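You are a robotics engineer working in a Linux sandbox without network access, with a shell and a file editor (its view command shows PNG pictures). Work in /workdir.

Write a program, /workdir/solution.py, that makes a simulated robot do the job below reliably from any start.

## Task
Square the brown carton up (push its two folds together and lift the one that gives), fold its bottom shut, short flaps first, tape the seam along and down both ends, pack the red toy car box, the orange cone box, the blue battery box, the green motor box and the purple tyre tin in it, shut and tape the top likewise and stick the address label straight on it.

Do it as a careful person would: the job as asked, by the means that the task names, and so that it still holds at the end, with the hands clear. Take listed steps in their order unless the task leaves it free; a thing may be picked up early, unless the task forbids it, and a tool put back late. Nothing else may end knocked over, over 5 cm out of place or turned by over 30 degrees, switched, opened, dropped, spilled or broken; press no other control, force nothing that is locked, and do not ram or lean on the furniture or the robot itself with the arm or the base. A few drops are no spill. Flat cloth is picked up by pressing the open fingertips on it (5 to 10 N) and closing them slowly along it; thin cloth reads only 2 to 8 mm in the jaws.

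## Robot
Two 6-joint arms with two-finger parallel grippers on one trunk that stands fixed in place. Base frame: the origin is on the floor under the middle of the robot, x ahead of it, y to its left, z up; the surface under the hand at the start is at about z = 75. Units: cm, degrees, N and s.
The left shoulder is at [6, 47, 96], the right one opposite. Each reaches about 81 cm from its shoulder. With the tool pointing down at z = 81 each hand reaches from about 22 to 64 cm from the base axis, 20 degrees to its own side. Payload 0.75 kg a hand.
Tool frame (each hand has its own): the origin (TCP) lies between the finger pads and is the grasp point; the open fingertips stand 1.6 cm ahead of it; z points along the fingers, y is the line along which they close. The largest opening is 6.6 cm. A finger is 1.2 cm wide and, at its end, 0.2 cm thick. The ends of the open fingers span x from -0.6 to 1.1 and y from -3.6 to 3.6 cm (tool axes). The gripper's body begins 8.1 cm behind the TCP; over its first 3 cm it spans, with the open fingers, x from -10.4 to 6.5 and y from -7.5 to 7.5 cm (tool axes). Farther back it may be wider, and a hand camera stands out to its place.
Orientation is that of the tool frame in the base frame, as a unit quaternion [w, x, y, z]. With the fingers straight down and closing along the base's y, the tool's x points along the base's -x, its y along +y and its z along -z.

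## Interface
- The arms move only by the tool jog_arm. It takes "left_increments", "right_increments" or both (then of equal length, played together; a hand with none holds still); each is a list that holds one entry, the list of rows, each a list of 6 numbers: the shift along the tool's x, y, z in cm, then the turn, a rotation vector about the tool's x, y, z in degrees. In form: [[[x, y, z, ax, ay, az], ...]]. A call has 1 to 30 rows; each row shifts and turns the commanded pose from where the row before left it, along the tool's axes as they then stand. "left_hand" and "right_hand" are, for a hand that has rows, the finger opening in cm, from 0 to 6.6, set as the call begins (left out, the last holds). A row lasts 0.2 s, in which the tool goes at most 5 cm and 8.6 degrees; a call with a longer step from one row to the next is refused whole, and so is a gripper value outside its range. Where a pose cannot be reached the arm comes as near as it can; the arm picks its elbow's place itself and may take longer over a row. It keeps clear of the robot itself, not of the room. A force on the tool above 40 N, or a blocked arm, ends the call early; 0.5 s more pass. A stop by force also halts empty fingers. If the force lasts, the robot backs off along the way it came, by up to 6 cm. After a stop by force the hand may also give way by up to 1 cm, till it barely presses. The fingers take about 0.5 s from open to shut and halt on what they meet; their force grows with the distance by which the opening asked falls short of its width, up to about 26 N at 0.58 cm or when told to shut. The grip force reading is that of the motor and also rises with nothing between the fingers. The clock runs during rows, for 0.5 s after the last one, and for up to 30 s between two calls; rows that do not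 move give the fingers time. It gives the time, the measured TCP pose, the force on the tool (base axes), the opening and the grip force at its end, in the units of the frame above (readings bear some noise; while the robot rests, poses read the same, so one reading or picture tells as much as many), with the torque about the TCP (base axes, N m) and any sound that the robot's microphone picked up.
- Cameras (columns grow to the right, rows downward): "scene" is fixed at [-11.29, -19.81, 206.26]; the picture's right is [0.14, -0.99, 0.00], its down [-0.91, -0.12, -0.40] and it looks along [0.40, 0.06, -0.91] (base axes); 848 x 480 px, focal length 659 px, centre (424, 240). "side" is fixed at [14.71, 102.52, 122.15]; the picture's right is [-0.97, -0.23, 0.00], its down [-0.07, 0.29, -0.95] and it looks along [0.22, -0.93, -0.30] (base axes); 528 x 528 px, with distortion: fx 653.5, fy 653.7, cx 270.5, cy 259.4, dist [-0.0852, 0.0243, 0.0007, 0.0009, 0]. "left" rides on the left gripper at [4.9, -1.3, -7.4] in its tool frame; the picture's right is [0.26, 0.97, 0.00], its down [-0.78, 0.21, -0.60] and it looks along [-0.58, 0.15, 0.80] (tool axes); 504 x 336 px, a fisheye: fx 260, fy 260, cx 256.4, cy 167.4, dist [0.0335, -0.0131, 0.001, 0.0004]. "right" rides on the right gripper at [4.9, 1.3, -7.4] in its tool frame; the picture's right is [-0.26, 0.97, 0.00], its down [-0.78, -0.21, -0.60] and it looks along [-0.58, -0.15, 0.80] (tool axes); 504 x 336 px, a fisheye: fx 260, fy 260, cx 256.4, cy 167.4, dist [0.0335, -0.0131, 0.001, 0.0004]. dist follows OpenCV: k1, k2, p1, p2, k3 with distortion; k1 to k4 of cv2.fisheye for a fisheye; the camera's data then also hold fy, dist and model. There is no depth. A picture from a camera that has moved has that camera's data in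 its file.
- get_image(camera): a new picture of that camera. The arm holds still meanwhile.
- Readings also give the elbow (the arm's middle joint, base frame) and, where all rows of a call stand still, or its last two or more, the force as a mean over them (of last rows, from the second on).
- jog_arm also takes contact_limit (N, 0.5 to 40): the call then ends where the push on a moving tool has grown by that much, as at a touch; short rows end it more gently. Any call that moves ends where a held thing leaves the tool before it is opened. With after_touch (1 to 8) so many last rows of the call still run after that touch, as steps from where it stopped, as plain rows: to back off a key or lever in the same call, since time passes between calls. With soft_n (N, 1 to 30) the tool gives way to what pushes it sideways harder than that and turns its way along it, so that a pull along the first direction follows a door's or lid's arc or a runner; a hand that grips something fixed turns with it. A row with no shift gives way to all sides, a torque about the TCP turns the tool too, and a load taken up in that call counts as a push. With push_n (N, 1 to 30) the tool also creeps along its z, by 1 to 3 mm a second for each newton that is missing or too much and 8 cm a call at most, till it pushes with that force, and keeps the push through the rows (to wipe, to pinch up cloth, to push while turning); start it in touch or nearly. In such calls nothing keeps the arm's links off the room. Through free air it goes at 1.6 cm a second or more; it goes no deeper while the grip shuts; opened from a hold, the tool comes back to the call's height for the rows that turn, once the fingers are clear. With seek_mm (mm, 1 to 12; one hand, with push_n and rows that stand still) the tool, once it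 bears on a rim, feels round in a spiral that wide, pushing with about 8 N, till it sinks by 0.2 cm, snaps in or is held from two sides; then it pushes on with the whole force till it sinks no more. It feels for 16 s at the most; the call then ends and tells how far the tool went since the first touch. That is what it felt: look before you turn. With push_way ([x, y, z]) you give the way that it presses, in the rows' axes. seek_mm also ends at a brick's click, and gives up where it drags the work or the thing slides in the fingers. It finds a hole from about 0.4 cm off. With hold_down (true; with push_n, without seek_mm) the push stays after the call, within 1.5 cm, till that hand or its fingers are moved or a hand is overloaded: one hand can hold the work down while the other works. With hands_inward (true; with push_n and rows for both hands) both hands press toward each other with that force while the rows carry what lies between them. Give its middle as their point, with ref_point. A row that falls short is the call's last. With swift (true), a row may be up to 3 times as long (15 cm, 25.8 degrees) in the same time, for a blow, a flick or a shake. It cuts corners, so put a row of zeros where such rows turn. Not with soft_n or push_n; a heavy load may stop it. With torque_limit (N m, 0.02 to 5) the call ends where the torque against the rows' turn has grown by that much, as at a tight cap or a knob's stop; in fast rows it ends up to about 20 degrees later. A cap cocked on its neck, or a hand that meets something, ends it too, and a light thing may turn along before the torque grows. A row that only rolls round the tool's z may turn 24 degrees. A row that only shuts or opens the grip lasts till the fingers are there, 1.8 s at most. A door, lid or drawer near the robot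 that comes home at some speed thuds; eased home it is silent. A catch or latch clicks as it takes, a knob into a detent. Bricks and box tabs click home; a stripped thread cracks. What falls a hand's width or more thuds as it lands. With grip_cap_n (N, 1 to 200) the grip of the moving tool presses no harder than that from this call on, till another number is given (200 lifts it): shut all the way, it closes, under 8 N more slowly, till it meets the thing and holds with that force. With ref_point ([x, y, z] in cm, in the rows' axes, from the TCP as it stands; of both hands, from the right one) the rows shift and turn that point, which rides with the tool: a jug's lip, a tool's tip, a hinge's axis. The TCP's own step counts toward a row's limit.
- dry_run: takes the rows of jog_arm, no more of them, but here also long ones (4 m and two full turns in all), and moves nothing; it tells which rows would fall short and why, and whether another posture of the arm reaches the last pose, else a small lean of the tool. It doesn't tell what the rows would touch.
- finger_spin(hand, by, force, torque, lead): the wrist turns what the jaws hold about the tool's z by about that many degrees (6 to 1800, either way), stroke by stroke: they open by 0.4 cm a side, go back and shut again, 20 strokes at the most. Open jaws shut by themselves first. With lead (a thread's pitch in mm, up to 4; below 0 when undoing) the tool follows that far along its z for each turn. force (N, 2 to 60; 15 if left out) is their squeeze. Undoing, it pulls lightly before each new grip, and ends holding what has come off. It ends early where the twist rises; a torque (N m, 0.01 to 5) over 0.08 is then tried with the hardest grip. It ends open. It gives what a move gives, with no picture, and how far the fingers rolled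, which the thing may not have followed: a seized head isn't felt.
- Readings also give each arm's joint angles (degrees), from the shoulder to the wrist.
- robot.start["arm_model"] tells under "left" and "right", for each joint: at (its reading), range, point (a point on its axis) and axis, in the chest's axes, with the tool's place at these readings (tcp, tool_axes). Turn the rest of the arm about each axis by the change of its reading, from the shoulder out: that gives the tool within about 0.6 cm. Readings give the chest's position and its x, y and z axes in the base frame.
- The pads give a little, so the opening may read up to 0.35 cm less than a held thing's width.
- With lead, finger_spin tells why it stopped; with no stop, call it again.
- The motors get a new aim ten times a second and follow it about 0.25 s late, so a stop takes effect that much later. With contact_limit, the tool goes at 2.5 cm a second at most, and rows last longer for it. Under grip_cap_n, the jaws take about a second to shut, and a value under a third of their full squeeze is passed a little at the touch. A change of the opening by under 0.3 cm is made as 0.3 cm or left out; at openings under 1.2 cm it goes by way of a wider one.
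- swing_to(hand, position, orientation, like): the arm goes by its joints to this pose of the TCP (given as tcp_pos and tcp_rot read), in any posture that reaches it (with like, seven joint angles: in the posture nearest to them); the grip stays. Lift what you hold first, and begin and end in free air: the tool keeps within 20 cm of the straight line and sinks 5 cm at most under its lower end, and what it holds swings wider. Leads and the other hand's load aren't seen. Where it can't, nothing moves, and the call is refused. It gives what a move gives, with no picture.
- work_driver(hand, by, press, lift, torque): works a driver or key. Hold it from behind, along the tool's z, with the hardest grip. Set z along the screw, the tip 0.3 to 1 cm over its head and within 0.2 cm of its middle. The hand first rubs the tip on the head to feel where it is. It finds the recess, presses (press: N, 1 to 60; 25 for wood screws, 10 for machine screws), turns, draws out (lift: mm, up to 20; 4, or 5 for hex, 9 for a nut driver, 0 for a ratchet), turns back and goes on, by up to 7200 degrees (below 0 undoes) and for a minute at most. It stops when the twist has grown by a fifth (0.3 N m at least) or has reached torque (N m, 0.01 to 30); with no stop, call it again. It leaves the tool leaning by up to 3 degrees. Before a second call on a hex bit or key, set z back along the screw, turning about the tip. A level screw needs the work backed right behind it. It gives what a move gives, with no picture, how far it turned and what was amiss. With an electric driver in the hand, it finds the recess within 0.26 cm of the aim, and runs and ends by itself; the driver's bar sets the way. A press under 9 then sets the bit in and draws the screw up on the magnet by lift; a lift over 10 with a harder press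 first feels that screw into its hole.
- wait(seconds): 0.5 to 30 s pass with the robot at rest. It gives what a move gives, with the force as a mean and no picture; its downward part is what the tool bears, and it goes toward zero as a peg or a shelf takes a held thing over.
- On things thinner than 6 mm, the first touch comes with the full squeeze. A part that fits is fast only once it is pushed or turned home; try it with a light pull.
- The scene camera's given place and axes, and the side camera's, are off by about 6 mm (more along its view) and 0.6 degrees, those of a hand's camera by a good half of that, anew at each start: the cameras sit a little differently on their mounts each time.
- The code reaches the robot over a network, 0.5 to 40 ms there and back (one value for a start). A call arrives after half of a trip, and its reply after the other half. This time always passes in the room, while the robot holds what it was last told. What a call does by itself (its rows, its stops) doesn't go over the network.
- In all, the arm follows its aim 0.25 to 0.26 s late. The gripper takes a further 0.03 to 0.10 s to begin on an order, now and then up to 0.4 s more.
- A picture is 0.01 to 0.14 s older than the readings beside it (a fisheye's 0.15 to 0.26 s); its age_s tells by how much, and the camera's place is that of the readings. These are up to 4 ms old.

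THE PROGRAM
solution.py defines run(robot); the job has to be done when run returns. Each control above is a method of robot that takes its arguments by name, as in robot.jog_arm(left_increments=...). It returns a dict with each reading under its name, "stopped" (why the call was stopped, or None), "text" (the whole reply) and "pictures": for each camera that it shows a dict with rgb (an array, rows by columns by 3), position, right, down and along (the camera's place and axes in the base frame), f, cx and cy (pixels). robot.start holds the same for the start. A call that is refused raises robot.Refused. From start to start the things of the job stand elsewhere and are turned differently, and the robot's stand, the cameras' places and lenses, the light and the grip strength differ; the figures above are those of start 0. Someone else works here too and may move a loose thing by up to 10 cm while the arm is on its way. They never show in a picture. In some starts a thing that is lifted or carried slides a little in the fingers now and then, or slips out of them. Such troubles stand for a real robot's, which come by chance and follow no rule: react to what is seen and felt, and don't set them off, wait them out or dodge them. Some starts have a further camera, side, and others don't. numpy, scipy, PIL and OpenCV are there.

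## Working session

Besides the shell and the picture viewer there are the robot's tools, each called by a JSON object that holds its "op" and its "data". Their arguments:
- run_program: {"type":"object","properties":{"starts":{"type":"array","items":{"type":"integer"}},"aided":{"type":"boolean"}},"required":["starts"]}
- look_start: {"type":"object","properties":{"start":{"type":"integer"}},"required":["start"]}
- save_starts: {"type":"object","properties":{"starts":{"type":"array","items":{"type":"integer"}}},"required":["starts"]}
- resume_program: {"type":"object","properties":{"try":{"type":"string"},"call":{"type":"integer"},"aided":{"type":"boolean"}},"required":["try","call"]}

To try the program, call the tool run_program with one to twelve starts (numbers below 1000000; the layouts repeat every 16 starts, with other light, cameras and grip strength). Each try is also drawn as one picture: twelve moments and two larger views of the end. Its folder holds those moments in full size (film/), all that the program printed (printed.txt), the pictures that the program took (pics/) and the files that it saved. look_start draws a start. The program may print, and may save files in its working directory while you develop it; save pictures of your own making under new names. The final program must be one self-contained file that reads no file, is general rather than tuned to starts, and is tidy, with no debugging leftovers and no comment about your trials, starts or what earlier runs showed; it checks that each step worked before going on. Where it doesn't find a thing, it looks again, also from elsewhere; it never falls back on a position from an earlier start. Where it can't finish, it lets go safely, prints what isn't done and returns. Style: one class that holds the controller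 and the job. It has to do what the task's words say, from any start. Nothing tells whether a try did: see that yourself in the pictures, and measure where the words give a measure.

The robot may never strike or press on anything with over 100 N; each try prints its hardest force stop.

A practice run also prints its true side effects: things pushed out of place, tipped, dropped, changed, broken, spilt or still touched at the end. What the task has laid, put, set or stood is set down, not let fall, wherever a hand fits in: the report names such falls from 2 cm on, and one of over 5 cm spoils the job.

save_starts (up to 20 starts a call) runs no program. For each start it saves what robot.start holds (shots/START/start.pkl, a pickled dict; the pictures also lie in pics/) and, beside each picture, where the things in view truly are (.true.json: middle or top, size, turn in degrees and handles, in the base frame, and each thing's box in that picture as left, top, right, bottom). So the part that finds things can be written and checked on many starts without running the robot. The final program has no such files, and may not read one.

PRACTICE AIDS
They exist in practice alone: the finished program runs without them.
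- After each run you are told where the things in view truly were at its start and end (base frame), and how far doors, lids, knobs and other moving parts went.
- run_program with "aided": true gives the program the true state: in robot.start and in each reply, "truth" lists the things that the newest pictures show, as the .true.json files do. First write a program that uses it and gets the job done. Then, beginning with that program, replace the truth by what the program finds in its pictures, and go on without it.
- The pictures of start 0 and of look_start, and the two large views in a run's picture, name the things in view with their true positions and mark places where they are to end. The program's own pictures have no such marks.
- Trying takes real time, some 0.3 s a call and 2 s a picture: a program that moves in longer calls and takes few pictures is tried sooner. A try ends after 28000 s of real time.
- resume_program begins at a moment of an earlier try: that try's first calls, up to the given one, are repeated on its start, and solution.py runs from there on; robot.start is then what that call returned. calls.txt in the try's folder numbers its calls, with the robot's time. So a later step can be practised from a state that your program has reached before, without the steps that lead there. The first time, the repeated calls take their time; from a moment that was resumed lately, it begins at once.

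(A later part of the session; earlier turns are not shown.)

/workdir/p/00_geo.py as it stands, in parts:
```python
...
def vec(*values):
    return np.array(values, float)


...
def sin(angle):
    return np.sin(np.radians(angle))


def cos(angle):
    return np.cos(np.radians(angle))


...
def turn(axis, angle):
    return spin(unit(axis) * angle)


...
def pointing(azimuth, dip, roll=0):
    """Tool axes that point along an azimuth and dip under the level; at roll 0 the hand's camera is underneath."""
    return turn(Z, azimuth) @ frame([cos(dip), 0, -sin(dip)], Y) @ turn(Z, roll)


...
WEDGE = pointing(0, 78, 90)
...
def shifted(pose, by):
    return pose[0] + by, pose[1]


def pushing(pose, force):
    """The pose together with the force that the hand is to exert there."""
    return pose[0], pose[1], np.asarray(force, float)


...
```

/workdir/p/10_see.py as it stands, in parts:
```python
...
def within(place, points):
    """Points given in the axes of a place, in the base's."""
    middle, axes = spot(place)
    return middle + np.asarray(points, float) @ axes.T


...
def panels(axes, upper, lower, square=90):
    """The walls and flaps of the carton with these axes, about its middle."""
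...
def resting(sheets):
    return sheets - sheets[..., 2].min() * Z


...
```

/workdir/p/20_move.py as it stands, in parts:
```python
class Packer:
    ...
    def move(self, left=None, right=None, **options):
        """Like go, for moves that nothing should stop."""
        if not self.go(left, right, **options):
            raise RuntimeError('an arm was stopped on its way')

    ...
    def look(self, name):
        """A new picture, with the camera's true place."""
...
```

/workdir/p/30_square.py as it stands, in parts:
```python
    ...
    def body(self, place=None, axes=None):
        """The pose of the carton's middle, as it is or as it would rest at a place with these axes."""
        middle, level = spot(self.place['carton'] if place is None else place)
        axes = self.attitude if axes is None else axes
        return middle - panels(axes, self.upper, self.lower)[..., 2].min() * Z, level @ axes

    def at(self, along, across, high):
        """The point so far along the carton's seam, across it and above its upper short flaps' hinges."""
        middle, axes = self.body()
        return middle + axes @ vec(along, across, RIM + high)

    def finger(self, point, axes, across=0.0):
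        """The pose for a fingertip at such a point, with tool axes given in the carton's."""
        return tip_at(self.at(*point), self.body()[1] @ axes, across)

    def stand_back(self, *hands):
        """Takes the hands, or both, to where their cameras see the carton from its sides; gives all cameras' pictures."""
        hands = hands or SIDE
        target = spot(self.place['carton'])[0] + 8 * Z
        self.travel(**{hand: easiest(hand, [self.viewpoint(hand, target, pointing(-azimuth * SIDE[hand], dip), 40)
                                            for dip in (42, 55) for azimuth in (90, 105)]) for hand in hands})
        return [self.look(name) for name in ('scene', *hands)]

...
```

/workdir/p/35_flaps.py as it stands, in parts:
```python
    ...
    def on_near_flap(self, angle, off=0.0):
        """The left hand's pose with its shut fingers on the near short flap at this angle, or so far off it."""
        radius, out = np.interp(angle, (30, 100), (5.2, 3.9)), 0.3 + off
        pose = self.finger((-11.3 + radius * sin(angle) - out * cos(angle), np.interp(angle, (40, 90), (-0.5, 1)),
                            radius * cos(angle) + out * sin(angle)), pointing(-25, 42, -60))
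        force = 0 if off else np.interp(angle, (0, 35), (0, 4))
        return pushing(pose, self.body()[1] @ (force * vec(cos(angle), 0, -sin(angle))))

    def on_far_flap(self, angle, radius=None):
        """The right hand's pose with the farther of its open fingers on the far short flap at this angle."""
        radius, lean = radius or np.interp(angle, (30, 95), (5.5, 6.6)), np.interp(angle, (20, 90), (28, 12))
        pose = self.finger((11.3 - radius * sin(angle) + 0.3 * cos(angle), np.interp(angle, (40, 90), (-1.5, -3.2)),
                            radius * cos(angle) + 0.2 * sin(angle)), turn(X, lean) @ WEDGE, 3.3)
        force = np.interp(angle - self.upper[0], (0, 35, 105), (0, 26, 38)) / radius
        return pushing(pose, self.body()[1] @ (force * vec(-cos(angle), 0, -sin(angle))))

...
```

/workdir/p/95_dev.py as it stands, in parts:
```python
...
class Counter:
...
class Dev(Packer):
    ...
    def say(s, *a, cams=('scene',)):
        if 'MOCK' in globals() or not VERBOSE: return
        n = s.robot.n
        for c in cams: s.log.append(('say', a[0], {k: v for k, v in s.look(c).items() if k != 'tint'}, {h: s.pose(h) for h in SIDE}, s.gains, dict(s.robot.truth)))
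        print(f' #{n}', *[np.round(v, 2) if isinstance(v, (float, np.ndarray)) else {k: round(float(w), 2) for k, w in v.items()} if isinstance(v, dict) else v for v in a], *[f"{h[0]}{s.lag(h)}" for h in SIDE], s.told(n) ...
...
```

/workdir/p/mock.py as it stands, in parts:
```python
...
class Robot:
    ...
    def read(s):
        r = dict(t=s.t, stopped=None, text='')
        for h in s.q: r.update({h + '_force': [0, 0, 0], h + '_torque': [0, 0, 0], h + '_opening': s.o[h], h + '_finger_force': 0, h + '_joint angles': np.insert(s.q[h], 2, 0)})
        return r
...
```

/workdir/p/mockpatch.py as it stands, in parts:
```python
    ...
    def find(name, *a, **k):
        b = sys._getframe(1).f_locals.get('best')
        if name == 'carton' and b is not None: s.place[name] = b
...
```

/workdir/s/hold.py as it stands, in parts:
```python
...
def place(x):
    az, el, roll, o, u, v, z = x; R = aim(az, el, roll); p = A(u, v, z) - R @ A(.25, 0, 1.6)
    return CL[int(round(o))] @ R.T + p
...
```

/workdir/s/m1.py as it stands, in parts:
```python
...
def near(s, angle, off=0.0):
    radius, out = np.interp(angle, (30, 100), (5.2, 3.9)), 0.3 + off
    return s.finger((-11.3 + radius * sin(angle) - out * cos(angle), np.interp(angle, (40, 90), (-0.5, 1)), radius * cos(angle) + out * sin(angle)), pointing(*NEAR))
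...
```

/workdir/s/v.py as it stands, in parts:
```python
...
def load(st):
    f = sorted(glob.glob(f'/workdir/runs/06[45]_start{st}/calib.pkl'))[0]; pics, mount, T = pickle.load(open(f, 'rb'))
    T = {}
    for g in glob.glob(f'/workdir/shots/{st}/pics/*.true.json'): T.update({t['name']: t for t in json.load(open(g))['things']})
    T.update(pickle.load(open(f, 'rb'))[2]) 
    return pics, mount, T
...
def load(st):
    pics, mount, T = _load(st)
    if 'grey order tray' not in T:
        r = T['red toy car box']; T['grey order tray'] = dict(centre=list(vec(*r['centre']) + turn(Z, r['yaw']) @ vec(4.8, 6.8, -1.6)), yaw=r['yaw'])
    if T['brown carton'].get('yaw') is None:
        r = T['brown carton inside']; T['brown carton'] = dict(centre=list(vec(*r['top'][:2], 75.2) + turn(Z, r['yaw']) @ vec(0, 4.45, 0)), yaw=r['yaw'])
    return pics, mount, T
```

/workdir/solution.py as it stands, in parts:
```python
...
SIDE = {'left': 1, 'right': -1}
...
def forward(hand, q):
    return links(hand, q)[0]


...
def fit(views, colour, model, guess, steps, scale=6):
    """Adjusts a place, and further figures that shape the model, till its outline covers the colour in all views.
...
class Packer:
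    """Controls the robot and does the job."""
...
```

```bash
cd /workdir && cat p/25_cal.py p/30_square.py
```

```text
    def find(self, name, views, reach=12, turned=20):
        """Looks for a thing around its place, in these pictures first, then from elsewhere; tells how far off it was."""
        colour, solids = self.looks[name]
        before = self.place[name]
        headings = before[2] + np.linspace(-turned, turned, 2 * round(turned / 7) + 1)
        for azimuth in (45, 90, 0, None):
            guesses = [search(seen, colour, solids, before, reach, headings) for seen in views]
            place, share = max((fit(views, colour, lambda at: [within(at, points) for points in solids], guess,
                                    vec(0.5, 0.5, 4)) for guess in guesses), key=lambda result: result[1])
            if share > 0.45:
                self.place[name] = place
                return np.linalg.norm(place[:2] - before[:2])
            hand = 'left' if before[1] > 0 else 'right'
            if azimuth is None or len(self.load[hand]):
                raise RuntimeError(f'the {name} is not to be seen')
            self.travel(**{hand: self.viewpoint(hand, spot(before)[0], pointing(-SIDE[hand] * azimuth, 55), 42)})
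            views = [self.look('scene'), self.look(hand)]

    def take_stock(self, overview):
        """Finds the table's edge and the things of the job."""
        plane = grid(vec(35, -5, TABLE), np.eye(3), (22, 55), 4)
        wood = np.percentile(sample(overview, plane, likeness(overview, 'yellow')), 75, axis=0)
        self.place['table'] = vec(plane[0, np.argmin(np.cumsum(wood - 0.3)), 0], 0, 0)
        for name, middle, reach, turned in (('carton', (45, -15), (20, 30), 45), ('purple tin', (42, 10), (24, 35), 0),
                                            ('label', (55, 5), (22, 35), 40), ('tape gun', (48, -48), (20, 22), 50)):
            self.place[name] = vec(*middle, 0)
            self.find(name, [overview], reach, turned)
        for name in GOODS:
            self.place[name] = self.place['purple tin']
            self.find(name, [overview], 22, 90)
        self.place['tray'] = np.mean([self.place[name] for name in GOODS], axis=0) * (1, 1, 0)
        self.find('tray', [overview], 8, 90)

    def get_bearings(self):
        """Finds the things, and learns where the hands and the cameras truly are."""
        for _ in range(3):
            self.park()
            self.gains['scene'] = balance([self.look('scene')])
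            overview, views = self.look('scene'), []
            self.take_stock(overview)
            for hand, share, tilts in (
                    ('left', 0.3, ((0, 40, -120), (-60, 60, 0), (-120, 40, -120), (30, 40, 120), (-90, 40, 120), (0, 60, -60))),
                    ('right', 0.7, ((60, 60, 0), (90, 60, -60), (0, 45, 120), (-30, 60, -120), (120, 40, 120), (90, 40, -120)))):
                target = spot((1 - share) * self.place['tray'] + share * self.place['carton'])[0]
                for tilt in tilts:
                    pose = self.viewpoint(hand, target, pointing(*tilt), 34)
                    if leeway(hand, pose) > 4 and self.deficit(hand, pose) < 0:
                        self.travel(**{hand: pose})
                        views.append(self.look(hand))
                self.gains[hand] = balance([seen for seen in views if seen['name'] == hand])
                self.park(hand)
            if self.calibrate(overview, views):
                return self.take_stock(self.look('scene'))
        raise RuntimeError('the cameras do not agree')

    def calibrate(self, overview, views):
        """Finds the errors of joints and cameras that make the views agree with the overview; tells whether they do."""
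        spreads = np.r_[[1.2, 0.6, 0.8, 2.5, 1.6, 0.8] * 2, [0.5, 0.5, 0.8, 0.5, 0.5, 0.5], [0.3] * 12]
        marks = [(pixel(overview, within(self.place[name], point)), within(self.place[name], point), name, half)
                 for name in MARKS for point, half in MARKS[name]]
        first = np.array([mark[1] for mark in marks])

        def arranged(errors):
            parts = (errors * spreads).reshape(5, 6)
            offset, camera_error = dict(zip(SIDE, parts)), dict(zip(('scene', *SIDE), parts[2:]))
            scene, *hands = [self.placed(seen, offset, camera_error) for seen in (overview, *views)]
            rays = (first - overview['position']) @ overview['axes'] @ scene['axes'].T
            return offset, camera_error, scene, hands, cast(scene, scene['position'] + rays, first)

        def misses(errors):
            *_, hands, points = arranged(errors)
            return np.vstack([pixel(seen, points[list(found)]) - np.reshape(list(found.values()), (-1, 2))
                              for seen, found in zip(hands, sightings)])

        def residuals(errors):
            miss = misses(errors) / tolerance
            square = (miss ** 2).sum(1, keepdims=True) + 1e-9
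            return np.append(2 * miss * np.sqrt(np.log1p(square) / square), errors)

        errors = np.zeros(len(spreads))
        for reach, tolerances in ((6, (12, 4)), (2, (2,)), (1, (1.5,))):
            _, _, scene, hands, points = arranged(errors)
            sightings = [{index: at for index, (point, (_, _, name, half)) in enumerate(zip(points, marks))
                          if (at := recognise(scene, seen, point, turn(Z, self.place[name][2]), half, reach)) is not None}
                         for seen in hands]
            for tolerance in tolerances:
                errors = least_squares(residuals, errors, ftol=1e-4).x
        self.offset, self.camera_error = arranged(errors)[:2]
        for hand in SIDE:
            self.aim[hand] = self.pose(hand)
        owners = np.repeat([seen['name'] for seen in views], [len(found) for found in sightings])
        good = np.linalg.norm(misses(errors), axis=1) < 2
        return all(good[owners == hand].sum() >= max(12, 0.6 * (owners == hand).sum()) for hand in SIDE)

    # ------------------------------------------------------------ the carton's state

    def note(self, axes, upper, lower):
        """Takes the carton to stand with these axes, turned by its heading, and with its flaps at these angles."""
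        self.attitude, self.upper, self.lower = axes, upper, lower
        self.looks['carton'] = 'brown', list(resting(panels(axes, upper, lower)))

    def body(self, place=None, axes=None):
        """The pose of the carton's middle, as it is or as it would rest at a place with these axes."""
        middle, level = spot(self.place['carton'] if place is None else place)
        axes = self.attitude if axes is None else axes
        return middle - panels(axes, self.upper, self.lower)[..., 2].min() * Z, level @ axes

    def at(self, along, across, high):
        """The point so far along the carton's seam, across it and above its upper short flaps' hinges."""
        middle, axes = self.body()
        return middle + axes @ vec(along, across, RIM + high)

    def finger(self, point, axes, across=0.0):
        """The pose for a fingertip at such a point, with tool axes given in the carton's."""
        return tip_at(self.at(*point), self.body()[1] @ axes, across)

    def stand_back(self, *hands):
        """Takes the hands, or both, to where their cameras see the carton from its sides; gives all cameras' pictures."""
        hands = hands or SIDE
        target = spot(self.place['carton'])[0] + 8 * Z
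        self.travel(**{hand: easiest(hand, [self.viewpoint(hand, target, pointing(-azimuth * SIDE[hand], dip), 40)
                                            for dip in (42, 55) for azimuth in (90, 105)]) for hand in hands})
        return [self.look(name) for name in ('scene', *hands)]

    # ------------------------------------------------------------ squaring the carton

    def stop_pose(self, place, along, inward, high, lean=26):
        """The left hand's pose with its shut fingers at the flat carton's left fold."""
        return tip_at(within(place, (along, 19.2 - inward, high + 0.25)), turn(Z, place[2]) @ pointing(-90, 90 - lean, 180))

    def lift_pose(self, place, along, inward, high, lean=14):
        """The right hand's pose with the pad of its outer finger at the flat carton's right fold."""
        return tip_at(within(place, (along, inward - 18.5, high)), turn(Z, place[2]) @ turn(X, lean) @ DOWN, -3.3)

    def make_room(self):
        """Slides the flat carton to where it lies straight and both its folds can be got at."""
        sheet = block((-12.7, -18.6, 0.5), (12.7, 18.6, 0.5))

        def merit(place):
            hands = [hand_points(self.stop_pose(place, -3, -1, 0.3), 0), hand_points(self.lift_pose(place, -3, -1.5, 0.3))]
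            return (3 * min(self.room(np.vstack([within(place, sheet), *hands]), 'carton'), 2) - 0.3 * abs(place[2])
                    - 0.2 * abs(place[0] - near) - max(near - place[0], 0) - 0.1 * abs(place[1] + 17))

        near = max(42, self.place['table'][0] + 13)
        for _ in range(4):
            above = self.viewpoint('right', spot(self.place['tape gun'])[0] - 8 * X, pointing(45, 70), 40)
            self.travel(right=above)
            views = [self.look('scene'), self.look('right')]
            self.find('tape gun', views)
            self.find('carton', views)
            now = self.place['carton']
            best = max((vec(near + x, y, angle) for x in (0, 2) for y in range(-30, -5) for angle in (-8, 0, 8)), key=merit)
            if merit(now) > merit(best) - 1.5:
                return
            press = [tip_at(within(place, (-2, -4, 1)), turn(Z, place[2]) @ DOWN) for place in np.linspace(now, best, 6)]
            self.travel(right=shifted(press[0], 2 * Z), right_hand=6.6)
            sink = -(self.touch('right', press[0]) + 1.0) * Z
            self.move(right=[shifted(pose, sink) for pose in press], step=0.8, angle=3, touching=['right'])
            self.move(right=shifted(press[-1], 5 * Z), step=1)

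    def square_up(self):
        """Pushes the two folds together, lifts the right one and takes it over till the walls stand square."""
        for height in (0.8, 0.65, 0.95, 0.5, 0.8):
            self.make_room()
            if self.raise_fold(self.place['carton'], height):
                return
        raise RuntimeError('the carton does not open')

    def raise_fold(self, place, height):
        """One go at it, with the right fingertip so high against its fold; tells whether the carton gave."""
        def left(inward, high, lean=26):
            return self.stop_pose(place, -3, inward, high + level['left'], lean)

        def right(inward, high, lean=14):
            return self.lift_pose(place, -3, inward, high + level['right'], lean)

        def follow(*angles):
            squeeze = np.interp(angles, (2, 10, 25, 45, 70, 90), (0.5, 2.1, 2.1, 1.2, 0.7, 0.3))
            self.move(left=[left(np.interp(a, (2, 10, 45, 90), (-0.3, 0.6, 0.3, -0.5)), np.interp(a, (60, 78), (-0.3, 3)),
                                 np.interp(a, (60, 82), (26, 36))) for a in angles],
                      right=[right(first + 15 * (1 - cos(a)) + more, height - 0.5 + 15 * sin(a) - np.interp(a, (25, 60), (0, 1.3)),
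                                   np.interp(a, (30, 90), (14, 4))) for a, more in zip(angles, squeeze)],
                      step=0.7, touching=SIDE)

        def apart():
            return np.linalg.norm(self.tip('left') - self.tip('right', -3.3))

        level = dict.fromkeys(SIDE, 0)
        self.travel(left=left(-1, 4), right=right(-1.5, 4), left_hand=0, right_hand=6.6)
        self.move(left=left(-1, 1.5), right=right(-1.5, 1.5), step=1)
        level['left'], level['right'] = -self.touch('left', left(-1, 0)), -self.touch('right', right(-1.5, 0))
        self.move(left=left(-0.8, 0), right=right(-1.5, height), step=0.5)
        self.move(left=left(-0.3, -0.3), right=right(-0.6, height), step=0.4, touching=SIDE)
        first = self.touch('right', right(-0.6, height), turn(Z, place[2]) @ Y, 3.5, needed=False) - 0.6
        flat = apart()
        self.say('at folds', level, first, flat)
        if first < 2:
            follow(*range(4, 17, 2))
            self.say('pushed', apart() - flat)
            follow(*range(19, 38, 3))
            self.say('pushed', apart() - flat)
        if first >= 2 or not 0.8 < flat - apart() < 4.5 or self.lag('right') @ Y > -0.4:
            self.move(left=[left(-0.8, 0)] * 2 + [left(-1, 5)], right=[right(1, 2), right(-1.5, 2), right(-1.5, 5)], step=0.7)
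            return False
        follow(*range(40, 62, 3))
        self.say('arc')
        follow(*range(64, 92, 3))
        self.say('arc')
        top = vec(*self.tip('right', 3.3)[:2], TABLE + 15.75 + level['right'])
        self.move(right=pushing(tip_at(top, turn(Z, place[2]) @ turn(X, -4) @ DOWN, 3.3), (0, 3, -19)), angle=2)
        self.move(left=[left(-2, 5, 36), left(-6, 12, 36)], step=1.5)
        self.say('held')
        self.place['carton'] = vec(*within(place, (0, 7.6 + first, 0))[:2], place[2])
        self.note(LYING, OPEN, OPEN)
        return True

    def lock_square(self):
        """Folds in the left short flap, which keeps the walls square."""
        place = self.place['carton']

        def push(angle, out=0.5):
            point = (-4.65 - 5.5 * cos(angle) - out * sin(angle), 11.3 - 5.5 * sin(angle) + out * cos(angle), 8)
            return tip_at(within(place, point), turn(Z, place[2]) @ pointing(-30, 20))

        self.travel(left=shifted(push(-20), 5 * Y + 4 * Z))
        self.move(left=push(-20))
        self.move(left=[pushing(push(angle), np.interp(angle, (0, 35), (0, 4)) * vec(sin(angle), -cos(angle), 0))
                        for angle in range(-10, 101, 10)], step=1)
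        self.say('flap')
        self.move(left=[push(70), push(30, 1.5), shifted(push(-20), 3 * Y + 2 * Z), shifted(push(-20), 5 * Y + 7 * Z)], step=1.5)
        self.move(right=[shifted(self.aim['right'], up * Z) for up in (0, 1, 6)], step=1)
        self.note(LYING, (48, 0, 0, 0), OPEN)
        self.find('carton', self.stand_back())
```

```bash
cd /workdir && cat p/35_flaps.py p/40_tape.py p/90_run.py p/95_dev.py; cat p/x; ls x s dev | head -100
```

```text
    # ------------------------------------------------------------ moving the carton by a flap

    def on_flap(self, body, back=0.0):
        """The right hand's pose with its jaws round the upper right flap of a carton so placed, or so far back."""
        grasp = frame((0.36, 0, -1), Y)
        return body[0] + body[1] @ (vec(1, -7.7, 10.6) - back * grasp[:, 2]), body[1] @ grasp

    def take_flap(self):
        self.travel(right=shifted(self.on_flap(self.body(), 6), 1.5 * Z), right_hand=6.6)
        self.move(right=[shifted(self.on_flap(self.body(), 1.5), 1.0 * Z), self.on_flap(self.body())], step=1.5)
        self.grip('right', 0, touching=['right'], grip_cap_n=200)

    def leave_flap(self):
        self.move(right=self.on_flap(self.body()), touching=['right'])
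        self.grip('right', 4)
        self.move(right=self.on_flap(self.body(), 6))

    def course(self, place, tip=0, yaw=0, lift=2.0):
        """The poses by which the carton goes to a place just above the table, tipped forward and turned on the way."""
        poses, start = [], self.place['carton']
        for t in np.linspace(0, 1, 13):
            axes = turn(Z, yaw * np.interp(t, (0.3, 1), (0, 1))) @ turn(Y, tip * np.interp(t, (0, 0.7), (0, 1))) @ self.attitude
            poses.append(shifted(self.body(start + t * (place - start), axes), lift * Z))
        self.place['carton'] = place
        self.note(axes, self.upper, self.lower)
        return poses + [self.body()]

    def bench(self):
        """The place at which both hands can work on the carton's upper end."""
        tray = within(self.place['tray'], LOOKS['tray'][1][0])[:, 1].min()
        return vec(np.interp(self.place['table'][0], (15, 23, 31, 37), (36, 41, 41, 46)), min(-12, tray - 13.5), -4)

    def stand_up(self):
        """Stands the lying carton on its far end, with its seam away from the robot."""
        self.take_flap()
        self.say('taken')
        self.move(right=[self.on_flap(body) for body in self.course(self.bench(), 90, -90)], step=1.5, angle=5, touching=['right'])
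        self.leave_flap()

    # ------------------------------------------------------------ folding an end shut

    def on_near_flap(self, angle, off=0.0):
        """The left hand's pose with its shut fingers on the near short flap at this angle, or so far off it."""
        radius, out = np.interp(angle, (30, 100), (5.2, 3.9)), 0.3 + off
        pose = self.finger((-11.3 + radius * sin(angle) - out * cos(angle), np.interp(angle, (40, 90), (-0.5, 1)),
                            radius * cos(angle) + out * sin(angle)), pointing(-25, 42, -60))
        force = 0 if off else np.interp(angle, (0, 35), (0, 4))
        return pushing(pose, self.body()[1] @ (force * vec(cos(angle), 0, -sin(angle))))

    def on_far_flap(self, angle, radius=None):
        """The right hand's pose with the farther of its open fingers on the far short flap at this angle."""
        radius, lean = radius or np.interp(angle, (30, 95), (5.5, 6.6)), np.interp(angle, (20, 90), (28, 12))
        pose = self.finger((11.3 - radius * sin(angle) + 0.3 * cos(angle), np.interp(angle, (40, 90), (-1.5, -3.2)),
                            radius * cos(angle) + 0.2 * sin(angle)), turn(X, lean) @ WEDGE, 3.3)
        force = np.interp(angle - self.upper[0], (0, 35, 105), (0, 26, 38)) / radius
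        return pushing(pose, self.body()[1] @ (force * vec(-cos(angle), 0, -sin(angle))))

    def on_long_flap(self, hand, angle, force=0.0, up=0.0):
        """The pose with the flank of the shut fingers on the edge of the hand's long flap, bearing down on it."""
        side, level = SIDE[hand], self.body()[1]
        axes = level @ pointing(-78 * side, np.interp(angle, (55, 85), (15, 26)), 180)
        edge = self.at(-5.5 if hand == 'left' else 0, side * 7.7 * (1 - sin(angle)), 0.45 + 7.7 * cos(angle) + 0.17 * sin(angle) + up)
        return pushing((edge - axes @ vec(-1.2, 0, -0.4), axes), -force * Z)

    def fold_shut(self):
        """Folds the upper end's short flaps in and holds them down till a long flap is over them; creases both long flaps."""
        def crease(hand, first, last):
            self.move(**{hand: [self.on_long_flap(hand, angle, np.interp(angle, (35, 60, 85), (8.5, 6, 5.5)))
                                for angle in range(first, last + 1, 5)]}, step=0.7)

        def let_go(hand):
            self.move(**{hand: [self.on_long_flap(hand, angle, np.interp(angle, (45, 80), (0, 4))) for angle in range(80, 34, -5)]
                         + [self.on_long_flap(hand, 20, up=3), shifted(self.on_long_flap(hand, 0, up=6), 4 * SIDE[hand] * Y)]}, step=1.5)

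        self.find('carton', self.stand_back())
        near = [self.on_near_flap(min(angle + max(angle - 50, 0) / 3, 102)) for angle in range(-15, 106, 8)]
        far = [self.on_far_flap(angle) for angle in range(-15, 106, 8)]
        self.travel(left=self.on_near_flap(-25, 3), right=shifted(self.on_far_flap(max(self.upper[0] - 30, -15)), 4.5 * Z),
                    left_hand=0, right_hand=6.6)
        if self.upper[0]:       # a creased far flap cannot bear against the near one; pressed down, it pins the carton
            self.move(left=near[0], right=[self.on_far_flap(angle, 3.8) for angle in range(20, 101, 10)], step=1)
            self.say('pinned')
            self.move(left=near, step=1)
            self.say('near')
            self.move(right=far[-1], step=1)
        else:
            self.move(left=near, right=far, step=1)
        self.say('short flaps')
        self.move(left=[self.on_near_flap(90, 1.5), self.on_near_flap(30, 5), self.on_near_flap(20, 9)],
                  step=1.5)
        self.say('wedged')
        self.travel(left=self.on_long_flap('left', 0, up=3))
        self.move(left=self.on_long_flap('left', 0), step=1)
        crease('left', 0, 40)
        self.say('left 40')
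        wedge = self.aim['right'][:2]
        self.move(right=[shifted(wedge, self.body()[1] @ by) for by in ((-0.3, 0, 1), (-0.5, 0, 5), (-1.3, -1, 14), (-2, -7, 18))], step=2)
        self.say('out')
        crease('left', 45, 85)
        self.say('left 85')
        let_go('left')
        self.note(UPRIGHT, (90, 90, 42, 0), self.lower)
        self.find('carton', self.stand_back())
        self.travel(right=self.on_long_flap('right', 0, up=3), right_hand=0)
        self.move(right=self.on_long_flap('right', 0), step=1)
        crease('right', 0, 40)
        self.say('right 40')
        crease('right', 45, 85)
        self.say('right 85')
        let_go('right')
        self.note(UPRIGHT, (90, 90, 35, 40), self.lower)
        self.find('carton', self.stand_back())

    # ------------------------------------------------------------ the tape gun

    def on_gun(self, place, angle=0):
        """The right hand's pose on the handle of the gun at this place, with the gun tipped up on its roller."""
        pivot = vec(11.6, GUN_GRASP[1], 0)
        return within(place, pivot + turn(Y, angle) @ (GUN_GRASP - pivot)), turn(Z, place[2]) @ DOWN

    def note_gun(self, slide, rise, angle):
        """Takes the gun to be held so far from the planned grasp, and swung down by this angle between the pads."""
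        self.grasp = vec(slide, rise, angle)
        origin, axes = self.gun = gun_in_hand(*self.grasp)
        self.load['right'] = origin + np.vstack([block(s.min(0), s.max(0), 3) for s in BULK['tape gun']]) @ axes.T
        self.contact['right'] = origin + axes @ ROLLER
        self.weight['right'] = [(origin + axes @ GUN_MIDDLE, 3.6 * Z)]

    def take_gun(self):
        """Grips the handle lightly and lifts it, so that the gun swings down between the pads; then grips hard."""
        self.travel(right=self.viewpoint('right', spot(self.place['tape gun'])[0] - 8 * X, pointing(45, 70), 30), right_hand=5)
        self.find('tape gun', [self.look('scene'), self.look('right')])
        place = self.place['tape gun']
        self.travel(right=shifted(self.on_gun(place), 5 * Z))
        self.move(right=self.on_gun(place), step=1.5)
        self.grip('right', 0, rows=7, touching=['right'], grip_cap_n=9)
        self.gun_home = self.place.pop('tape gun')
        self.move(right=[pushing(self.on_gun(place, angle), 2 * Z) for angle in range(5, 41, 5)], step=1)
        self.say('tipped', self.opening('right'), cams=('right',))
        self.grip('right', 0, touching=['right'], grip_cap_n=200)
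        self.note_gun(0, 0, 38)
        self.move(right=shifted(self.on_gun(place, 40), 4 * Z), step=1)
        self.say('lifted', self.opening('right'), cams=('right',))

    def return_gun(self):
        place = self.gun_home
        self.move(right=shifted(self.on_gun(place, self.grasp[2]), 4 * Z), step=2, angle=5)
        self.move(right=self.on_gun(place, self.grasp[2]), step=1)
        self.weight['right'], self.load['right'], self.contact['right'] = [], np.zeros((0, 3)), TIP
        self.move(right=[self.on_gun(place, angle) for angle in np.linspace(self.grasp[2], 0, 8)], step=1, touching=['right'])
        self.say('laid')
        self.grip('right', 5)
        self.move(right=shifted(self.on_gun(place), 8 * Z), step=2)
        self.place['tape gun'] = place

    # ------------------------------------------------------------ taping

    def rolling(self, along, high, lean, force=(0, 0), across=0.0):
        """The right hand's pose with the roller over the seam's line, pressing with a force along the seam and upward."""
        level = self.body()[1]
        axes = level @ turn(Y, -lean) @ np.column_stack([-Z, X, -Y]) @ self.gun[1].T
        return pushing((self.at(along, across, high) - axes @ self.contact['right'], axes), level @ vec(force[0], 0, force[1]))

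    def holding(self, along, across, high, force=0, dip=27):
        """The left hand's pose with its shut fingers laid over the long flaps."""
        return pushing(self.finger((along, across, 1.2 + high), pointing(-76, dip, 180)), -force * Z)

    def tape(self):
        """Holds the upper end shut and rolls tape up its far wall, along its seam and down its near wall."""
        wall, top, depth = 12.45, 1.9, -4.8
        self.take_gun()
        self.move(right=self.rolling(4, 3, 15, across=-20), step=2, angle=5)
        self.say('hanging', cams=('right',))
        self.travel(left=self.holding(-3, -5, 9), left_hand=0)
        self.move(left=[self.holding(-3, *step) for step in ((-5, 6.5), (-4.6, 4, 8), (-3.6, 1.5, 12), (-3, 0, 19))], step=0.6)
        self.say('held')
        self.note(UPRIGHT, SHUT, self.lower)
        self.find('carton', [self.look('scene')], 3)
        self.move(right=[self.rolling(8.5, top + 3, 15, across=-12), self.rolling(8.5, top + 3, 15), self.rolling(8.5, top + 1.5, 15)])
        sunk = self.touch('right', self.rolling(8.5, top + 1.5, 15), most=4.5) - 1.5
        self.note_gun(self.grasp[0] + sunk, *self.grasp[1:])
        self.say('felt', sunk)
        self.move(right=[self.rolling(8.5, top + 1.2, 15), self.rolling(wall + 1.2, top + 1.2, 20),
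                         self.rolling(wall + 1.2, depth, 5), self.rolling(wall, depth, 5)], step=1.5)
        self.move(right=self.rolling(wall, depth, 5, (-6, 0)), step=0.6)
        self.say('far wall', self.last['right_torque'], self.opening('right'))
        self.move(right=self.rolling(wall, -0.3, 12, (-6, 0)), step=0.6)
        self.say('far edge', self.last['right_torque'], self.opening('right'))
        self.move(right=[self.rolling(wall, -0.3, 12), self.rolling(wall + 1, 0, 15), self.rolling(wall + 0.5, top + 1, 20),
                         self.rolling(10.5, top + 1, 15)], step=1)
        self.move(right=[self.rolling(10.5, top, 15), self.rolling(10.5, top, 15, (0, -8)), self.rolling(3.5, top, 5, (0, -8))], step=0.6)
        self.say('top')
        self.move(left=[self.holding(-3, -3, 0), self.holding(-3, -3, 2), self.holding(0, 5, 2, dip=35), self.holding(0, 5, 0, dip=35),
                        self.holding(0, 5, 0, 19, 35)], step=1)
        self.move(right=[self.rolling(-10.5, top, 12, (0, -8))], step=0.6)
        self.say('near edge')
        self.move(right=[self.rolling(-10.5, top, 12), self.rolling(-11, top + 4, 12), self.rolling(-12, top + 5, 12, across=-4)], step=1)
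        self.swing('right', self.rolling(-wall - 2, top + 4, 60, across=-4))
        self.say('swung', self.reading('right'))
        self.move(right=[self.rolling(-wall - 1.5, top + 1, 60), self.rolling(-wall - 1.5, -0.3, 60), self.rolling(-wall, -0.3, 60)], step=1)
        self.move(right=self.rolling(-wall, -0.3, 60, (6.5, 0)), step=0.6)
        self.say('near wall', self.last['right_torque'], self.opening('right'))
        self.move(right=self.rolling(-wall, depth, 60, (6.5, 0)), step=0.6)
        self.say('near foot', self.last['right_torque'], self.opening('right'))
        self.move(right=[self.rolling(-wall, depth, 60), self.rolling(-wall - 2, depth, 60), self.rolling(-wall - 2, top + 4, 60, across=-4)], step=1.5)
        self.swing('right', self.rolling(-12, top + 5, 12, across=-4))
        self.move(left=[self.holding(0, 5, 0, dip=35), self.holding(0, 7, 5, dip=35)], step=1)
        self.move(right=[self.rolling(-8, top + 4, 12, across=-15), self.rolling(4, 3, 15, across=-20)], step=2, angle=5)
        self.say('taped', cams=('right', 'scene'))
        self.return_gun()
        self.stand_back()

    STAGES = ['get_bearings', 'square_up', 'lock_square', 'stand_up', 'fold_shut', 'tape']


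import pickle, glob, os, time
np.set_printoptions(precision=1, suppress=True, linewidth=200)


class Counter:
    def __init__(s, robot): s.r = robot; s.n = 0; s.start = robot.start; s.Refused = getattr(robot, 'Refused', Exception); s.truth = {}
    def __getattr__(s, k):
        def f(**a):
            out = getattr(s.r, k)(**a); s.n += 1
            if k == 'get_image': s.truth.update({t['name']: dict(t, n=s.n) for t in out.get('truth', [])})
            elif out.get('stopped') and 'contact_limit' not in a: print('   STOP', s.n, out['stopped'][:60])
            if out.get('sound'): print('   SOUND', s.n, out['sound'])
            return out
        return f


class Dev(Packer):
    def told(s, since=0):
        T = {n: t for n, t in s.robot.truth.items() if t['n'] > since}; c = T.get('brown carton')
        return (f"C{c['centre']} {c.get('yaw')} t{c.get('tilt')} " if c else '') + ' '.join(sorted(f"{n.split()[2][0]}{n.split()[3][0]}={t['now']:.0f}" for n, t in T.items() if n.startswith('brown') and 'now' in t and abs(t['now']) > 1 and n[13:] not in ('back wall',)))
    def gun_truth(s, n):
        t = s.robot.truth.get('red tape gun')
        if 'tape gun' in s.place or not t or t['n'] <= n or 'handles' not in t: return ''
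        p, R = s.pose('right'); c = vec(*t['handles'][0]); w = vec(*t['centre']) - c; a = unit(np.cross(w, R[:, 1])); h = turn(a, -11.3) @ unit(w); b = np.cross(a, h)
        P = c + 23.3 * h - 2.7 * b; m, K = s.body(); ht = R.T @ h
        return f"roller{(P - m) @ K - RIM * Z} lean {np.degrees(np.arcsin(h @ K[:, :2]))} swing {heading((-ht[0], ht[2])):.1f} off{R.T @ (P - p) - s.contact['right']}"
    def say(s, *a, cams=('scene',)):
        if 'MOCK' in globals() or not VERBOSE: return
        n = s.robot.n
        for c in cams: s.log.append(('say', a[0], {k: v for k, v in s.look(c).items() if k != 'tint'}, {h: s.pose(h) for h in SIDE}, s.gains, dict(s.robot.truth)))
        print(f' #{n}', *[np.round(v, 2) if isinstance(v, (float, np.ndarray)) else {k: round(float(w), 2) for k, w in v.items()} if isinstance(v, dict) else v for v in a], *[f"{h[0]}{s.lag(h)}" for h in SIDE], s.told(n), s.gun_truth(n))
    def find(s, name, views, *a, **k):
        if 'MOCK' in globals(): return 0
        r = Packer.find(s, name, views, *a, **k)
        if s.stage != 'get_bearings': s.log.append((name, s.place[name], s.looks[name], [{k: v for k, v in p.items() if k != 'tint'} for p in views], s.gains, dict(s.robot.truth)))
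        if VERBOSE and s.stage != 'get_bearings': print(f' #{s.robot.n} found', name, s.place[name], f'{r:.1f}', s.told(s.robot.n - 6) if name == 'carton' else '')
        return r


def run(robot):
    resumed = 'MOCK' not in globals() and 'arm_model' not in robot.start or robot.start.get('t', 1) > 0
    d = Dev.__new__(Dev) if resumed else Dev(Counter(robot)); d.log = []; first = 0
    if 'MOCK' in globals(): robot.prepare(d); first = 1
    elif resumed:
        d.robot = Counter(robot); state = pickle.load(open(glob.glob(f'/workdir/runs/{FROM}/state_{CALL}.pkl')[0], 'rb')); d.__dict__.update(state); d.robot.n = CALL; d.last = d.robot.wait(seconds=0.5)
        first = Packer.STAGES.index(state['stage']) + 1 if state['stage'] in Packer.STAGES else 0
        if 'STEP' in globals(): first = STEP
        elif 'index' in state and Packer.STAGES[state['index']:][:1] == [state['stage']]: first = state['index'] + 1
    try:
        for d.index, d.stage in list(enumerate(Packer.STAGES))[first:]:
            if 'MOCK' in globals(): robot.stage = d.stage
            getattr(d, d.stage)()
            if 'MOCK' not in globals():
                pickle.dump({k: v for k, v in d.__dict__.items() if k not in ('robot', 'log', 'last')}, open(f'state_{d.robot.n}.pkl', 'wb')); print(f'== {d.stage} #{d.robot.n} t={d.last["t"]:.0f}')
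    except RuntimeError as e: print('FAIL', d.stage, d.robot.n, e)
    finally:
        if 'MOCK' not in globals(): pickle.dump(d.log, open('finds.pkl', 'wb'))
#!/bin/bash
# x NAME [FROM CALL [STEP]] : build with an experiment appended
cd /workdir; n=$1; shift; p/b "$@"; cat x/$n.py >> solution.py
dev:
b
base.py
cam.py
core.py
e1.py
e10.py
e11.py
e12.py
e13.py
e14.py
e15.py
e16.py
e17.py
e18.py
e19.py
e2.py
e20.py
e21.py
e22.py
e23.py
e24.py
e25.py
e26.py
e27.py
e28.py
e29.py
e3.py
e30.py
e31.py
e32.py
e33.py
e34.py
e35.py
e36.py
e37.py
e38.py
e39.py
e3b.py
e3c.py
e4.py
e40.py
e41.py
e42.py
e43.py
e5.py
e6.py
e7.py
e8.py
e9.py
fitcam.py
flaplib.py
geo.py
m
mock
turnlib.py
view.py

s:
cal.pkl
cal1.py
cal16.pkl
cal2.py
cal3.py
design.py
f.py
f1.py
h0.txt
h40.txt
hold.py
kp.py
lay.py
lib.py
m1.py
m2.py
map.py
o1.py
o2.py
o3.py
places.pkl
stiff.py
t1.py
t2.py
t3.py
t4.py
v.py
v1.py
v2.py
v3.py
v4.py
v5.py
v6.py
v7.py
x1.py

x:
over.py
pop.py
```

```bash
cd /workdir && python - <<'E'
import re
s=open('p/30_square.py').read()
s=s.replace('''    # ------------------------------------------------------------ squaring the carton
''','''    def find_carton(self, views=None, reach=12):
        """Finds the opened carton in these pictures, or else from its sides; gives the angle between its walls."""
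        views = views or self.stand_back()
        self.find('carton', views, reach)
        figures, _ = fit(views, 'brown', lambda at: within(at, resting(panels(self.attitude, self.upper, self.lower, at[3]))),
                         np.append(self.place['carton'], 88), vec(0.4, 0.4, 2, 3))
        self.place['carton'] = figures[:3]
        self.say('square', figures, cams=())
        return figures[3]

    # ------------------------------------------------------------ squaring the carton
''')
s=s.replace("self.find('carton', self.stand_back())","self.find_carton()")
open('p/30_square.py','w').write(s)
s=open('p/35_flaps.py').read()
s=s.replace("self.find('carton', self.stand_back())","self.find_carton()")
a=s.index("    def on_far_flap"); b=s.index("    def on_long_flap")
s=s[:a]+'''    def on_far_flap(self, angle, radius=None, off=0.0):
        """The right hand's pose with the farther of its open fingers on the far short flap at this angle, or so far off it."""
        radius, lean = radius or np.interp(angle, (30, 95), (5.5, 6.6)), np.interp(angle, (20, 90), (28, 12))
        pose = self.finger((11.3 - radius * sin(angle) + (0.3 + off) * cos(angle), np.interp(angle, (40, 90), (-1.5, -3.2)),
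                            radius * cos(angle) + (0.2 + off) * sin(angle)), turn(X, lean) @ WEDGE, 3.3)
        force = 0 if off else np.interp(angle - self.upper[0], (0, 35, 105), (0, 26, 38)) / radius
        return pushing(pose, self.body()[1] @ (force * vec(-cos(angle), 0, -sin(angle))))

    def wedging(self, along, high, force=0):
        """The right hand's pose with its open fingers between the short flaps' edges."""
        return pushing(self.finger((along, -3.6, high), pointing(0, 86, 90)), -force * Z)

'''+s[b:]
a=s.index("        if self.upper[0]:  "); b=s.index("        self.move(left=[self.on_near_flap(90, 1.5)")
s=s[:a]+'''        if self.upper[0]:       # a creased far flap cannot bear against the near one; pressed down, it pins the carton
            self.move(left=near[0], right=[self.on_far_flap(angle, 3.8) for angle in range(20, 101, 10)], step=1)
            self.say('pinned')
            self.move(left=near, step=1)
            self.say('near')
            self.move(right=[self.on_far_flap(90, 3.8, 1.5), self.on_far_flap(80, 6.2, 2), self.on_far_flap(85, 6.2)], step=1)
        else:
            self.move(left=near, right=far[:-2], step=1)
        self.say('short flaps')
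        self.move(right=[self.wedging(1.6, -0.4, 4), self.wedging(1.0, -1.8, 4)], step=0.7)
        self.say('far down')
        self.move(right=self.wedging(0, -3, 4), step=0.5)
        self.say('wedge')
'''+s[b:]
s=s.replace('''        wedge = self.aim['right'][:2]
        self.move(right=[shifted(wedge, self.body()[1] @ by) for by in ((-0.3, 0, 1), (-0.5, 0, 5), (-1.3, -1, 14), (-2, -7, 18))], step=2)
''','''        self.move(right=[self.wedging(0, -2), self.wedging(0, 11), shifted(self.wedging(0, 15), -7 * Y)], step=2)
''')
open('p/35_flaps.py','w').write(s)
s=open('p/40_tape.py').read()
s=s.replace("self.find('carton', [self.look('scene')], 3)","self.find_carton([self.look('scene')], 3)")
open('p/40_tape.py','w').write(s)
E
cat p/mock.py p/mockpatch.py; python p/mock.py
```

```text
"""mock.py [-v] [starts]: ideal kinematics, no world; per stage: least joint leeway, arm gap, room to things"""
import pickle, sys, os, collections
from scipy.spatial import cKDTree
import numpy as np
class Robot:
    def __init__(s, start, g):
        s.g = g; s.st = start; s.start = pickle.load(open(f'/workdir/shots/{start % 16}/start.pkl', 'rb')); s.t = 0; s.stage = ''
        s.q = {h: np.delete(g['vec'](*s.start[h + '_joint angles']), 2) for h in g['SIDE']}
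        s.c = {h: g['forward'](h, s.q[h] + g['lead'](h, s.q[h], 0)) for h in s.q}; s.o = {h: 6.6 for h in s.q}; s.w = {h: 0 for h in s.q}
        s.worst = collections.defaultdict(lambda: dict(lim=(99,), arms=(99,), room=(99,), speed=(99,)))
    def prepare(s, d):
        s.d = d; d.place.update(pickle.load(open('/workdir/s/places.pkl', 'rb'))[s.st % 16]); s.stage = 'park'; d.park()
    def read(s):
        r = dict(t=s.t, stopped=None, text='')
        for h in s.q: r.update({h + '_force': [0, 0, 0], h + '_torque': [0, 0, 0], h + '_opening': s.o[h], h + '_finger_force': 0, h + '_joint angles': np.insert(s.q[h], 2, 0)})
        return r
    def note(s, k, v, *a):
        if v < s.worst[s.stage][k][0]: s.worst[s.stage][k] = (round(float(v), 1), *a)
    def pts(s, h):
        pose, J, _ = s.g['links'](h, s.q[h]); return s.g['hand_points'](pose, s.o[h]), np.vstack([np.linspace(J[1], J[2], 12), np.linspace(J[2], J[3], 12)])
    def jog_arm(s, **k):
        g = s.g; n = max(len(k.get(h + '_increments', [[]])[0]) for h in s.q); assert 1 <= n <= 30
        for h in s.q: s.o[h] = k.get(h + '_hand', s.o[h])
        ln = next(f.f_lineno for f in iter(lambda f=[sys._getframe()]: f.__setitem__(0, f[0].f_back) or f[0], None) if f.f_code.co_name not in ('f', 'send', 'go', 'move', 'travel', 'grip', 'touch', 'park', 'stand_back'))
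        for i in range(n if 'contact_limit' not in k else (n + 1) // 2):
            for h in s.q:
                if h + '_increments' not in k: continue
                r = np.array(k[h + '_increments'][0][i]); assert np.linalg.norm(r[:3]) <= 5 and np.linalg.norm(r[3:]) <= 8.6
                p, R = s.c[h]; s.c[h] = (p + R @ r[:3], R @ g['spin'](r[3:])); q = g['inverse'](h, s.c[h], np.sign(s.q[h][4]))
                if q is None: s.note('lim', -99, h[0], ln); continue
                q0 = s.q[h]; s.w[h] = np.clip(s.w[h] + (q - g['lead'](h, q, s.w[h]) - s.q[h]) / .1, -1, 1); s.q[h] = q - g['lead'](h, q, s.w[h])
                qq = q.copy(); qq[4] = abs(q[4]); m = np.minimum(qq - g['LIMITS'][0], g['LIMITS'][1] - qq); s.note('lim', m.min(), h[0], int(m.argmin()), ln); s.note('speed', -np.abs(s.q[h] - q0).max(), h[0], ln)
                if i % 2 == 0 or i == n - 1:
                    P, A = s.pts(h); P = P[np.linalg.norm(P - s.c[h][0], axis=1) > 5.5]
                    ign = ['carton'] + getattr(s.d, 'handled', []); v = min(s.d.room(P, *ign), P[:, 2].min() - 75, s.d.room(A[6:], *ign) - 3)
                    if v < s.worst[s.stage]['room'][0]: s.note('room', v, h[0], ln, min([(P[:, 2].min() - 75, 'top')] + [(min(s.d.room(P, *(set(s.d.place) - {n})), s.d.room(A[6:], *(set(s.d.place) - {n})) - 3), n[:4]) for n in s.d.place if n not in ign])[1])
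            if i % 2 == 0 or i == n - 1:
                a, b = [s.pts(h) for h in s.q]
                s.note('arms', min(cKDTree(a[0]).query(b[0])[0].min(), cKDTree(a[0]).query(b[1])[0].min() - 3.5, cKDTree(b[0]).query(a[1])[0].min() - 3.5), ln)
        s.t += .2 * n + .5; r = s.read(); r['stopped'] = 'touch' if 'contact_limit' in k else None; return r
    def swing_to(s, hand, position, orientation, like):
        g = s.g; s.q[hand] = np.delete(like, 2); s.c[hand] = (np.array(position), g['Rotation'].from_quat(np.roll(orientation, -1)).as_matrix()); return s.read()
    def get_image(s, camera): return dict(pictures={camera: dict(s.start['pictures'][camera], rgb=np.zeros((8, 8, 3)))})
    def wait(s, seconds): s.t += seconds; return s.read()
def one(st):
    g = {'MOCK': 1}; exec(compile(open('/workdir/solution.py').read(), 'solution', 'exec'), g); exec(open('/workdir/p/mockpatch.py').read(), g)
    g['print'] = lambda *a, **k: print(st, *a, **k); r = Robot(st, g); g['run'](r); return dict(r.worst), r.t
if __name__ == '__main__':
    from multiprocessing import Pool
    os.chdir('/tmp'); sts = list(map(int, sys.argv[1:] or range(16))); R = Pool(2).map(one, sts)
    for stage in dict.fromkeys(k for w, _ in R for k in w):
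        print(f'{stage:14s}', *[f"{k}={min((w[stage][k], st) for (w, _), st in zip(R, sts) if stage in w)}".replace("'", '').replace(' ', '') for k in ('lim', 'arms', 'room', 'speed')])
    print('time', round(max(t for _, t in R)))
def _touch(s, hand, pose, way=-Z, most=3, needed=True):
    s.move(**{hand: pose}); return 0
Packer.touch = _touch
_mr = Packer.make_room
def _make_room(s):
    import sys
    def find(name, *a, **k):
        b = sys._getframe(1).f_locals.get('best')
        if name == 'carton' and b is not None: s.place[name] = b
    s.find = find; _mr(s); del s.find
Packer.make_room = _make_room

_lag = Packer.lag
def _lag2(s, hand):
    import sys
    return vec(0, -1, 0) if sys._getframe(1).f_code.co_name == 'raise_fold' else _lag(s, hand)
Packer.lag = _lag2
_tip = Packer.tip
def _tip2(s, hand, across=0.0):
    import sys
    p = _tip(s, hand, across)
    return p - 2 * Y if sys._getframe(1).f_code.co_name == 'apart' and hand == 'right' and p[2] > 80 else p
Packer.tip = _tip2
park           lim=((19.0,r,4,12),11) arms=((5.5,12),9) room=((13.6,l,12,tabl),7) speed=((-7.2,r,12),11)
square_up      lim=((13.4,l,1,800),15) arms=((14.0,831),2) room=((-0.3,r,2,tape),2) speed=((-10.0,r,768),1)
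lock_square    lim=((5.8,l,5,851),11) arms=((8.0,848),2) room=((0.5,l,848,plat),11) speed=((-10.1,l,854),0)
stand_up       lim=((25.5,r,2,864),15) arms=((18.8,892),15) room=((0.8,r,865,plat),11) speed=((-11.6,r,892),15)
fold_shut      lim=((15.6,l,4,923),11) arms=((1.5,952),1) room=((7.0,l,930,tabl),2) speed=((-11.0,l,933),12)
tape           lim=((14.5,l,4,1048),11) arms=((9.0,1048),1) room=((1.6,r,990,tape),0) speed=((-11.8,l,1029),11)
time 269
```

```bash
cd /workdir && cat >> p/mockpatch.py <<'E'
Packer.find_carton = lambda s, views=None, reach=12: (views or s.stand_back(), 90)[1]
E
p/b && python p/mock.py | tail -3; p/b '075_start$S' 0; grep -n "FROM" solution.py; ls runs/075*/ | head -30
```

```text
fold_shut      lim=((15.6,l,4,936),11) arms=((0.6,936),2) room=((7.0,l,24,tabl),2) speed=((-11.0,l,946),12)
tape           lim=((14.5,l,4,1064),11) arms=((9.0,1064),1) room=((1.6,r,1006,tape),0) speed=((-11.8,l,1045),11)
time 274
1131:        d.robot = Counter(robot); state = pickle.load(open(glob.glob(f'/workdir/runs/{FROM}/state_{CALL}.pkl')[0], 'rb')); d.__dict__.update(state); d.robot.n = CALL; d.last = d.robot.wait(seconds=0.5)
1145:FROM, CALL = '075_start$S', 0
runs/075_start11/:
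calls.txt
film
film.png
finds.pkl
pics
printed.txt
solution.py
state_40.pkl
state_66.pkl
state_79.pkl
state_89.pkl

runs/075_start12/:
calls.txt
film
film.png
finds.pkl
pics
printed.txt
solution.py
state_40.pkl
state_75.pkl
state_87.pkl
state_97.pkl

runs/075_start3/:
calls.txt
film
film.png
```

```bash
cd /workdir && sed -n 87,91p runs/075_start11/calls.txt | cut -c1-150; grep "==" runs/075_start*/printed.txt
```

```text
87 169.3 s jog_arm
88 170.8 s jog_arm
89 171.7 s jog_arm
90 176.5 s jog_arm
91 176.6 s get_image
runs/075_start11/printed.txt:== get_bearings #40 t=81
runs/075_start11/printed.txt:== square_up #66 t=120
runs/075_start11/printed.txt:== lock_square #79 t=147
runs/075_start11/printed.txt:== stand_up #89 t=172
runs/075_start12/printed.txt:== get_bearings #40 t=82
runs/075_start12/printed.txt:== square_up #75 t=137
runs/075_start12/printed.txt:== lock_square #87 t=162
runs/075_start12/printed.txt:== stand_up #97 t=188
runs/075_start3/printed.txt:== get_bearings #40 t=81
runs/075_start3/printed.txt:== square_up #74 t=135
runs/075_start3/printed.txt:== lock_square #87 t=161
runs/075_start3/printed.txt:== stand_up #97 t=187
```

```bash
cd /workdir && python - <<'E'
s=open('p/95_dev.py').read()
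s=s.replace('''d.robot = Counter(robot); state = pickle.load(open(glob.glob(f'/workdir/runs/{FROM}/state_{CALL}.pkl')[0], 'rb')); d.__dict__.update(state); d.robot.n = CALL;''','''d.robot = Counter(robot); path, n = saved_state(robot.start); print('from', path[14:]); state = pickle.load(open(path, 'rb')); d.__dict__.update(state); d.robot.n = n;''')
s=s.replace('''def run(robot):''','''def saved_state(start):
    best = []
    for folder in sorted(glob.glob('/workdir/runs/*/calls.txt'))[-40:]:
        times = {int(l.split()[0]): float(l.split()[1]) for l in open(folder) if l[0].isdigit()}
        for path in glob.glob(folder[:-9] + 'state_*.pkl'):
            n = int(path.split('_')[-1][:-4])
            if abs(times.get(n, -9) - start['t']) < 0.3:
                st = pickle.load(open(path, 'rb'))
                best.append((abs(times[n] - start['t']) + sum(np.linalg.norm(forward(h, np.delete(start[h + '_joint angles'], 2) + st['offset'][h])[0] - st['aim'][h][0]) for h in SIDE), path, n))
    return min(best)[1:]


def run(robot):''')
open('p/95_dev.py','w').write(s)
open('p/b','w').write('''#!/bin/bash
# b [STEP] : build the dev solution
cd /workdir; cat p/[0-9][0-9]_*.py > solution.py; echo "VERBOSE = ${V:-1}" >> solution.py
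[ -n "$1" ] && echo "STEP = $1" >> solution.py
python -m pyflakes solution.py 2>/dev/null | grep -v "STEP"; true
''')
E
p/b
```

```text
(no output)
```

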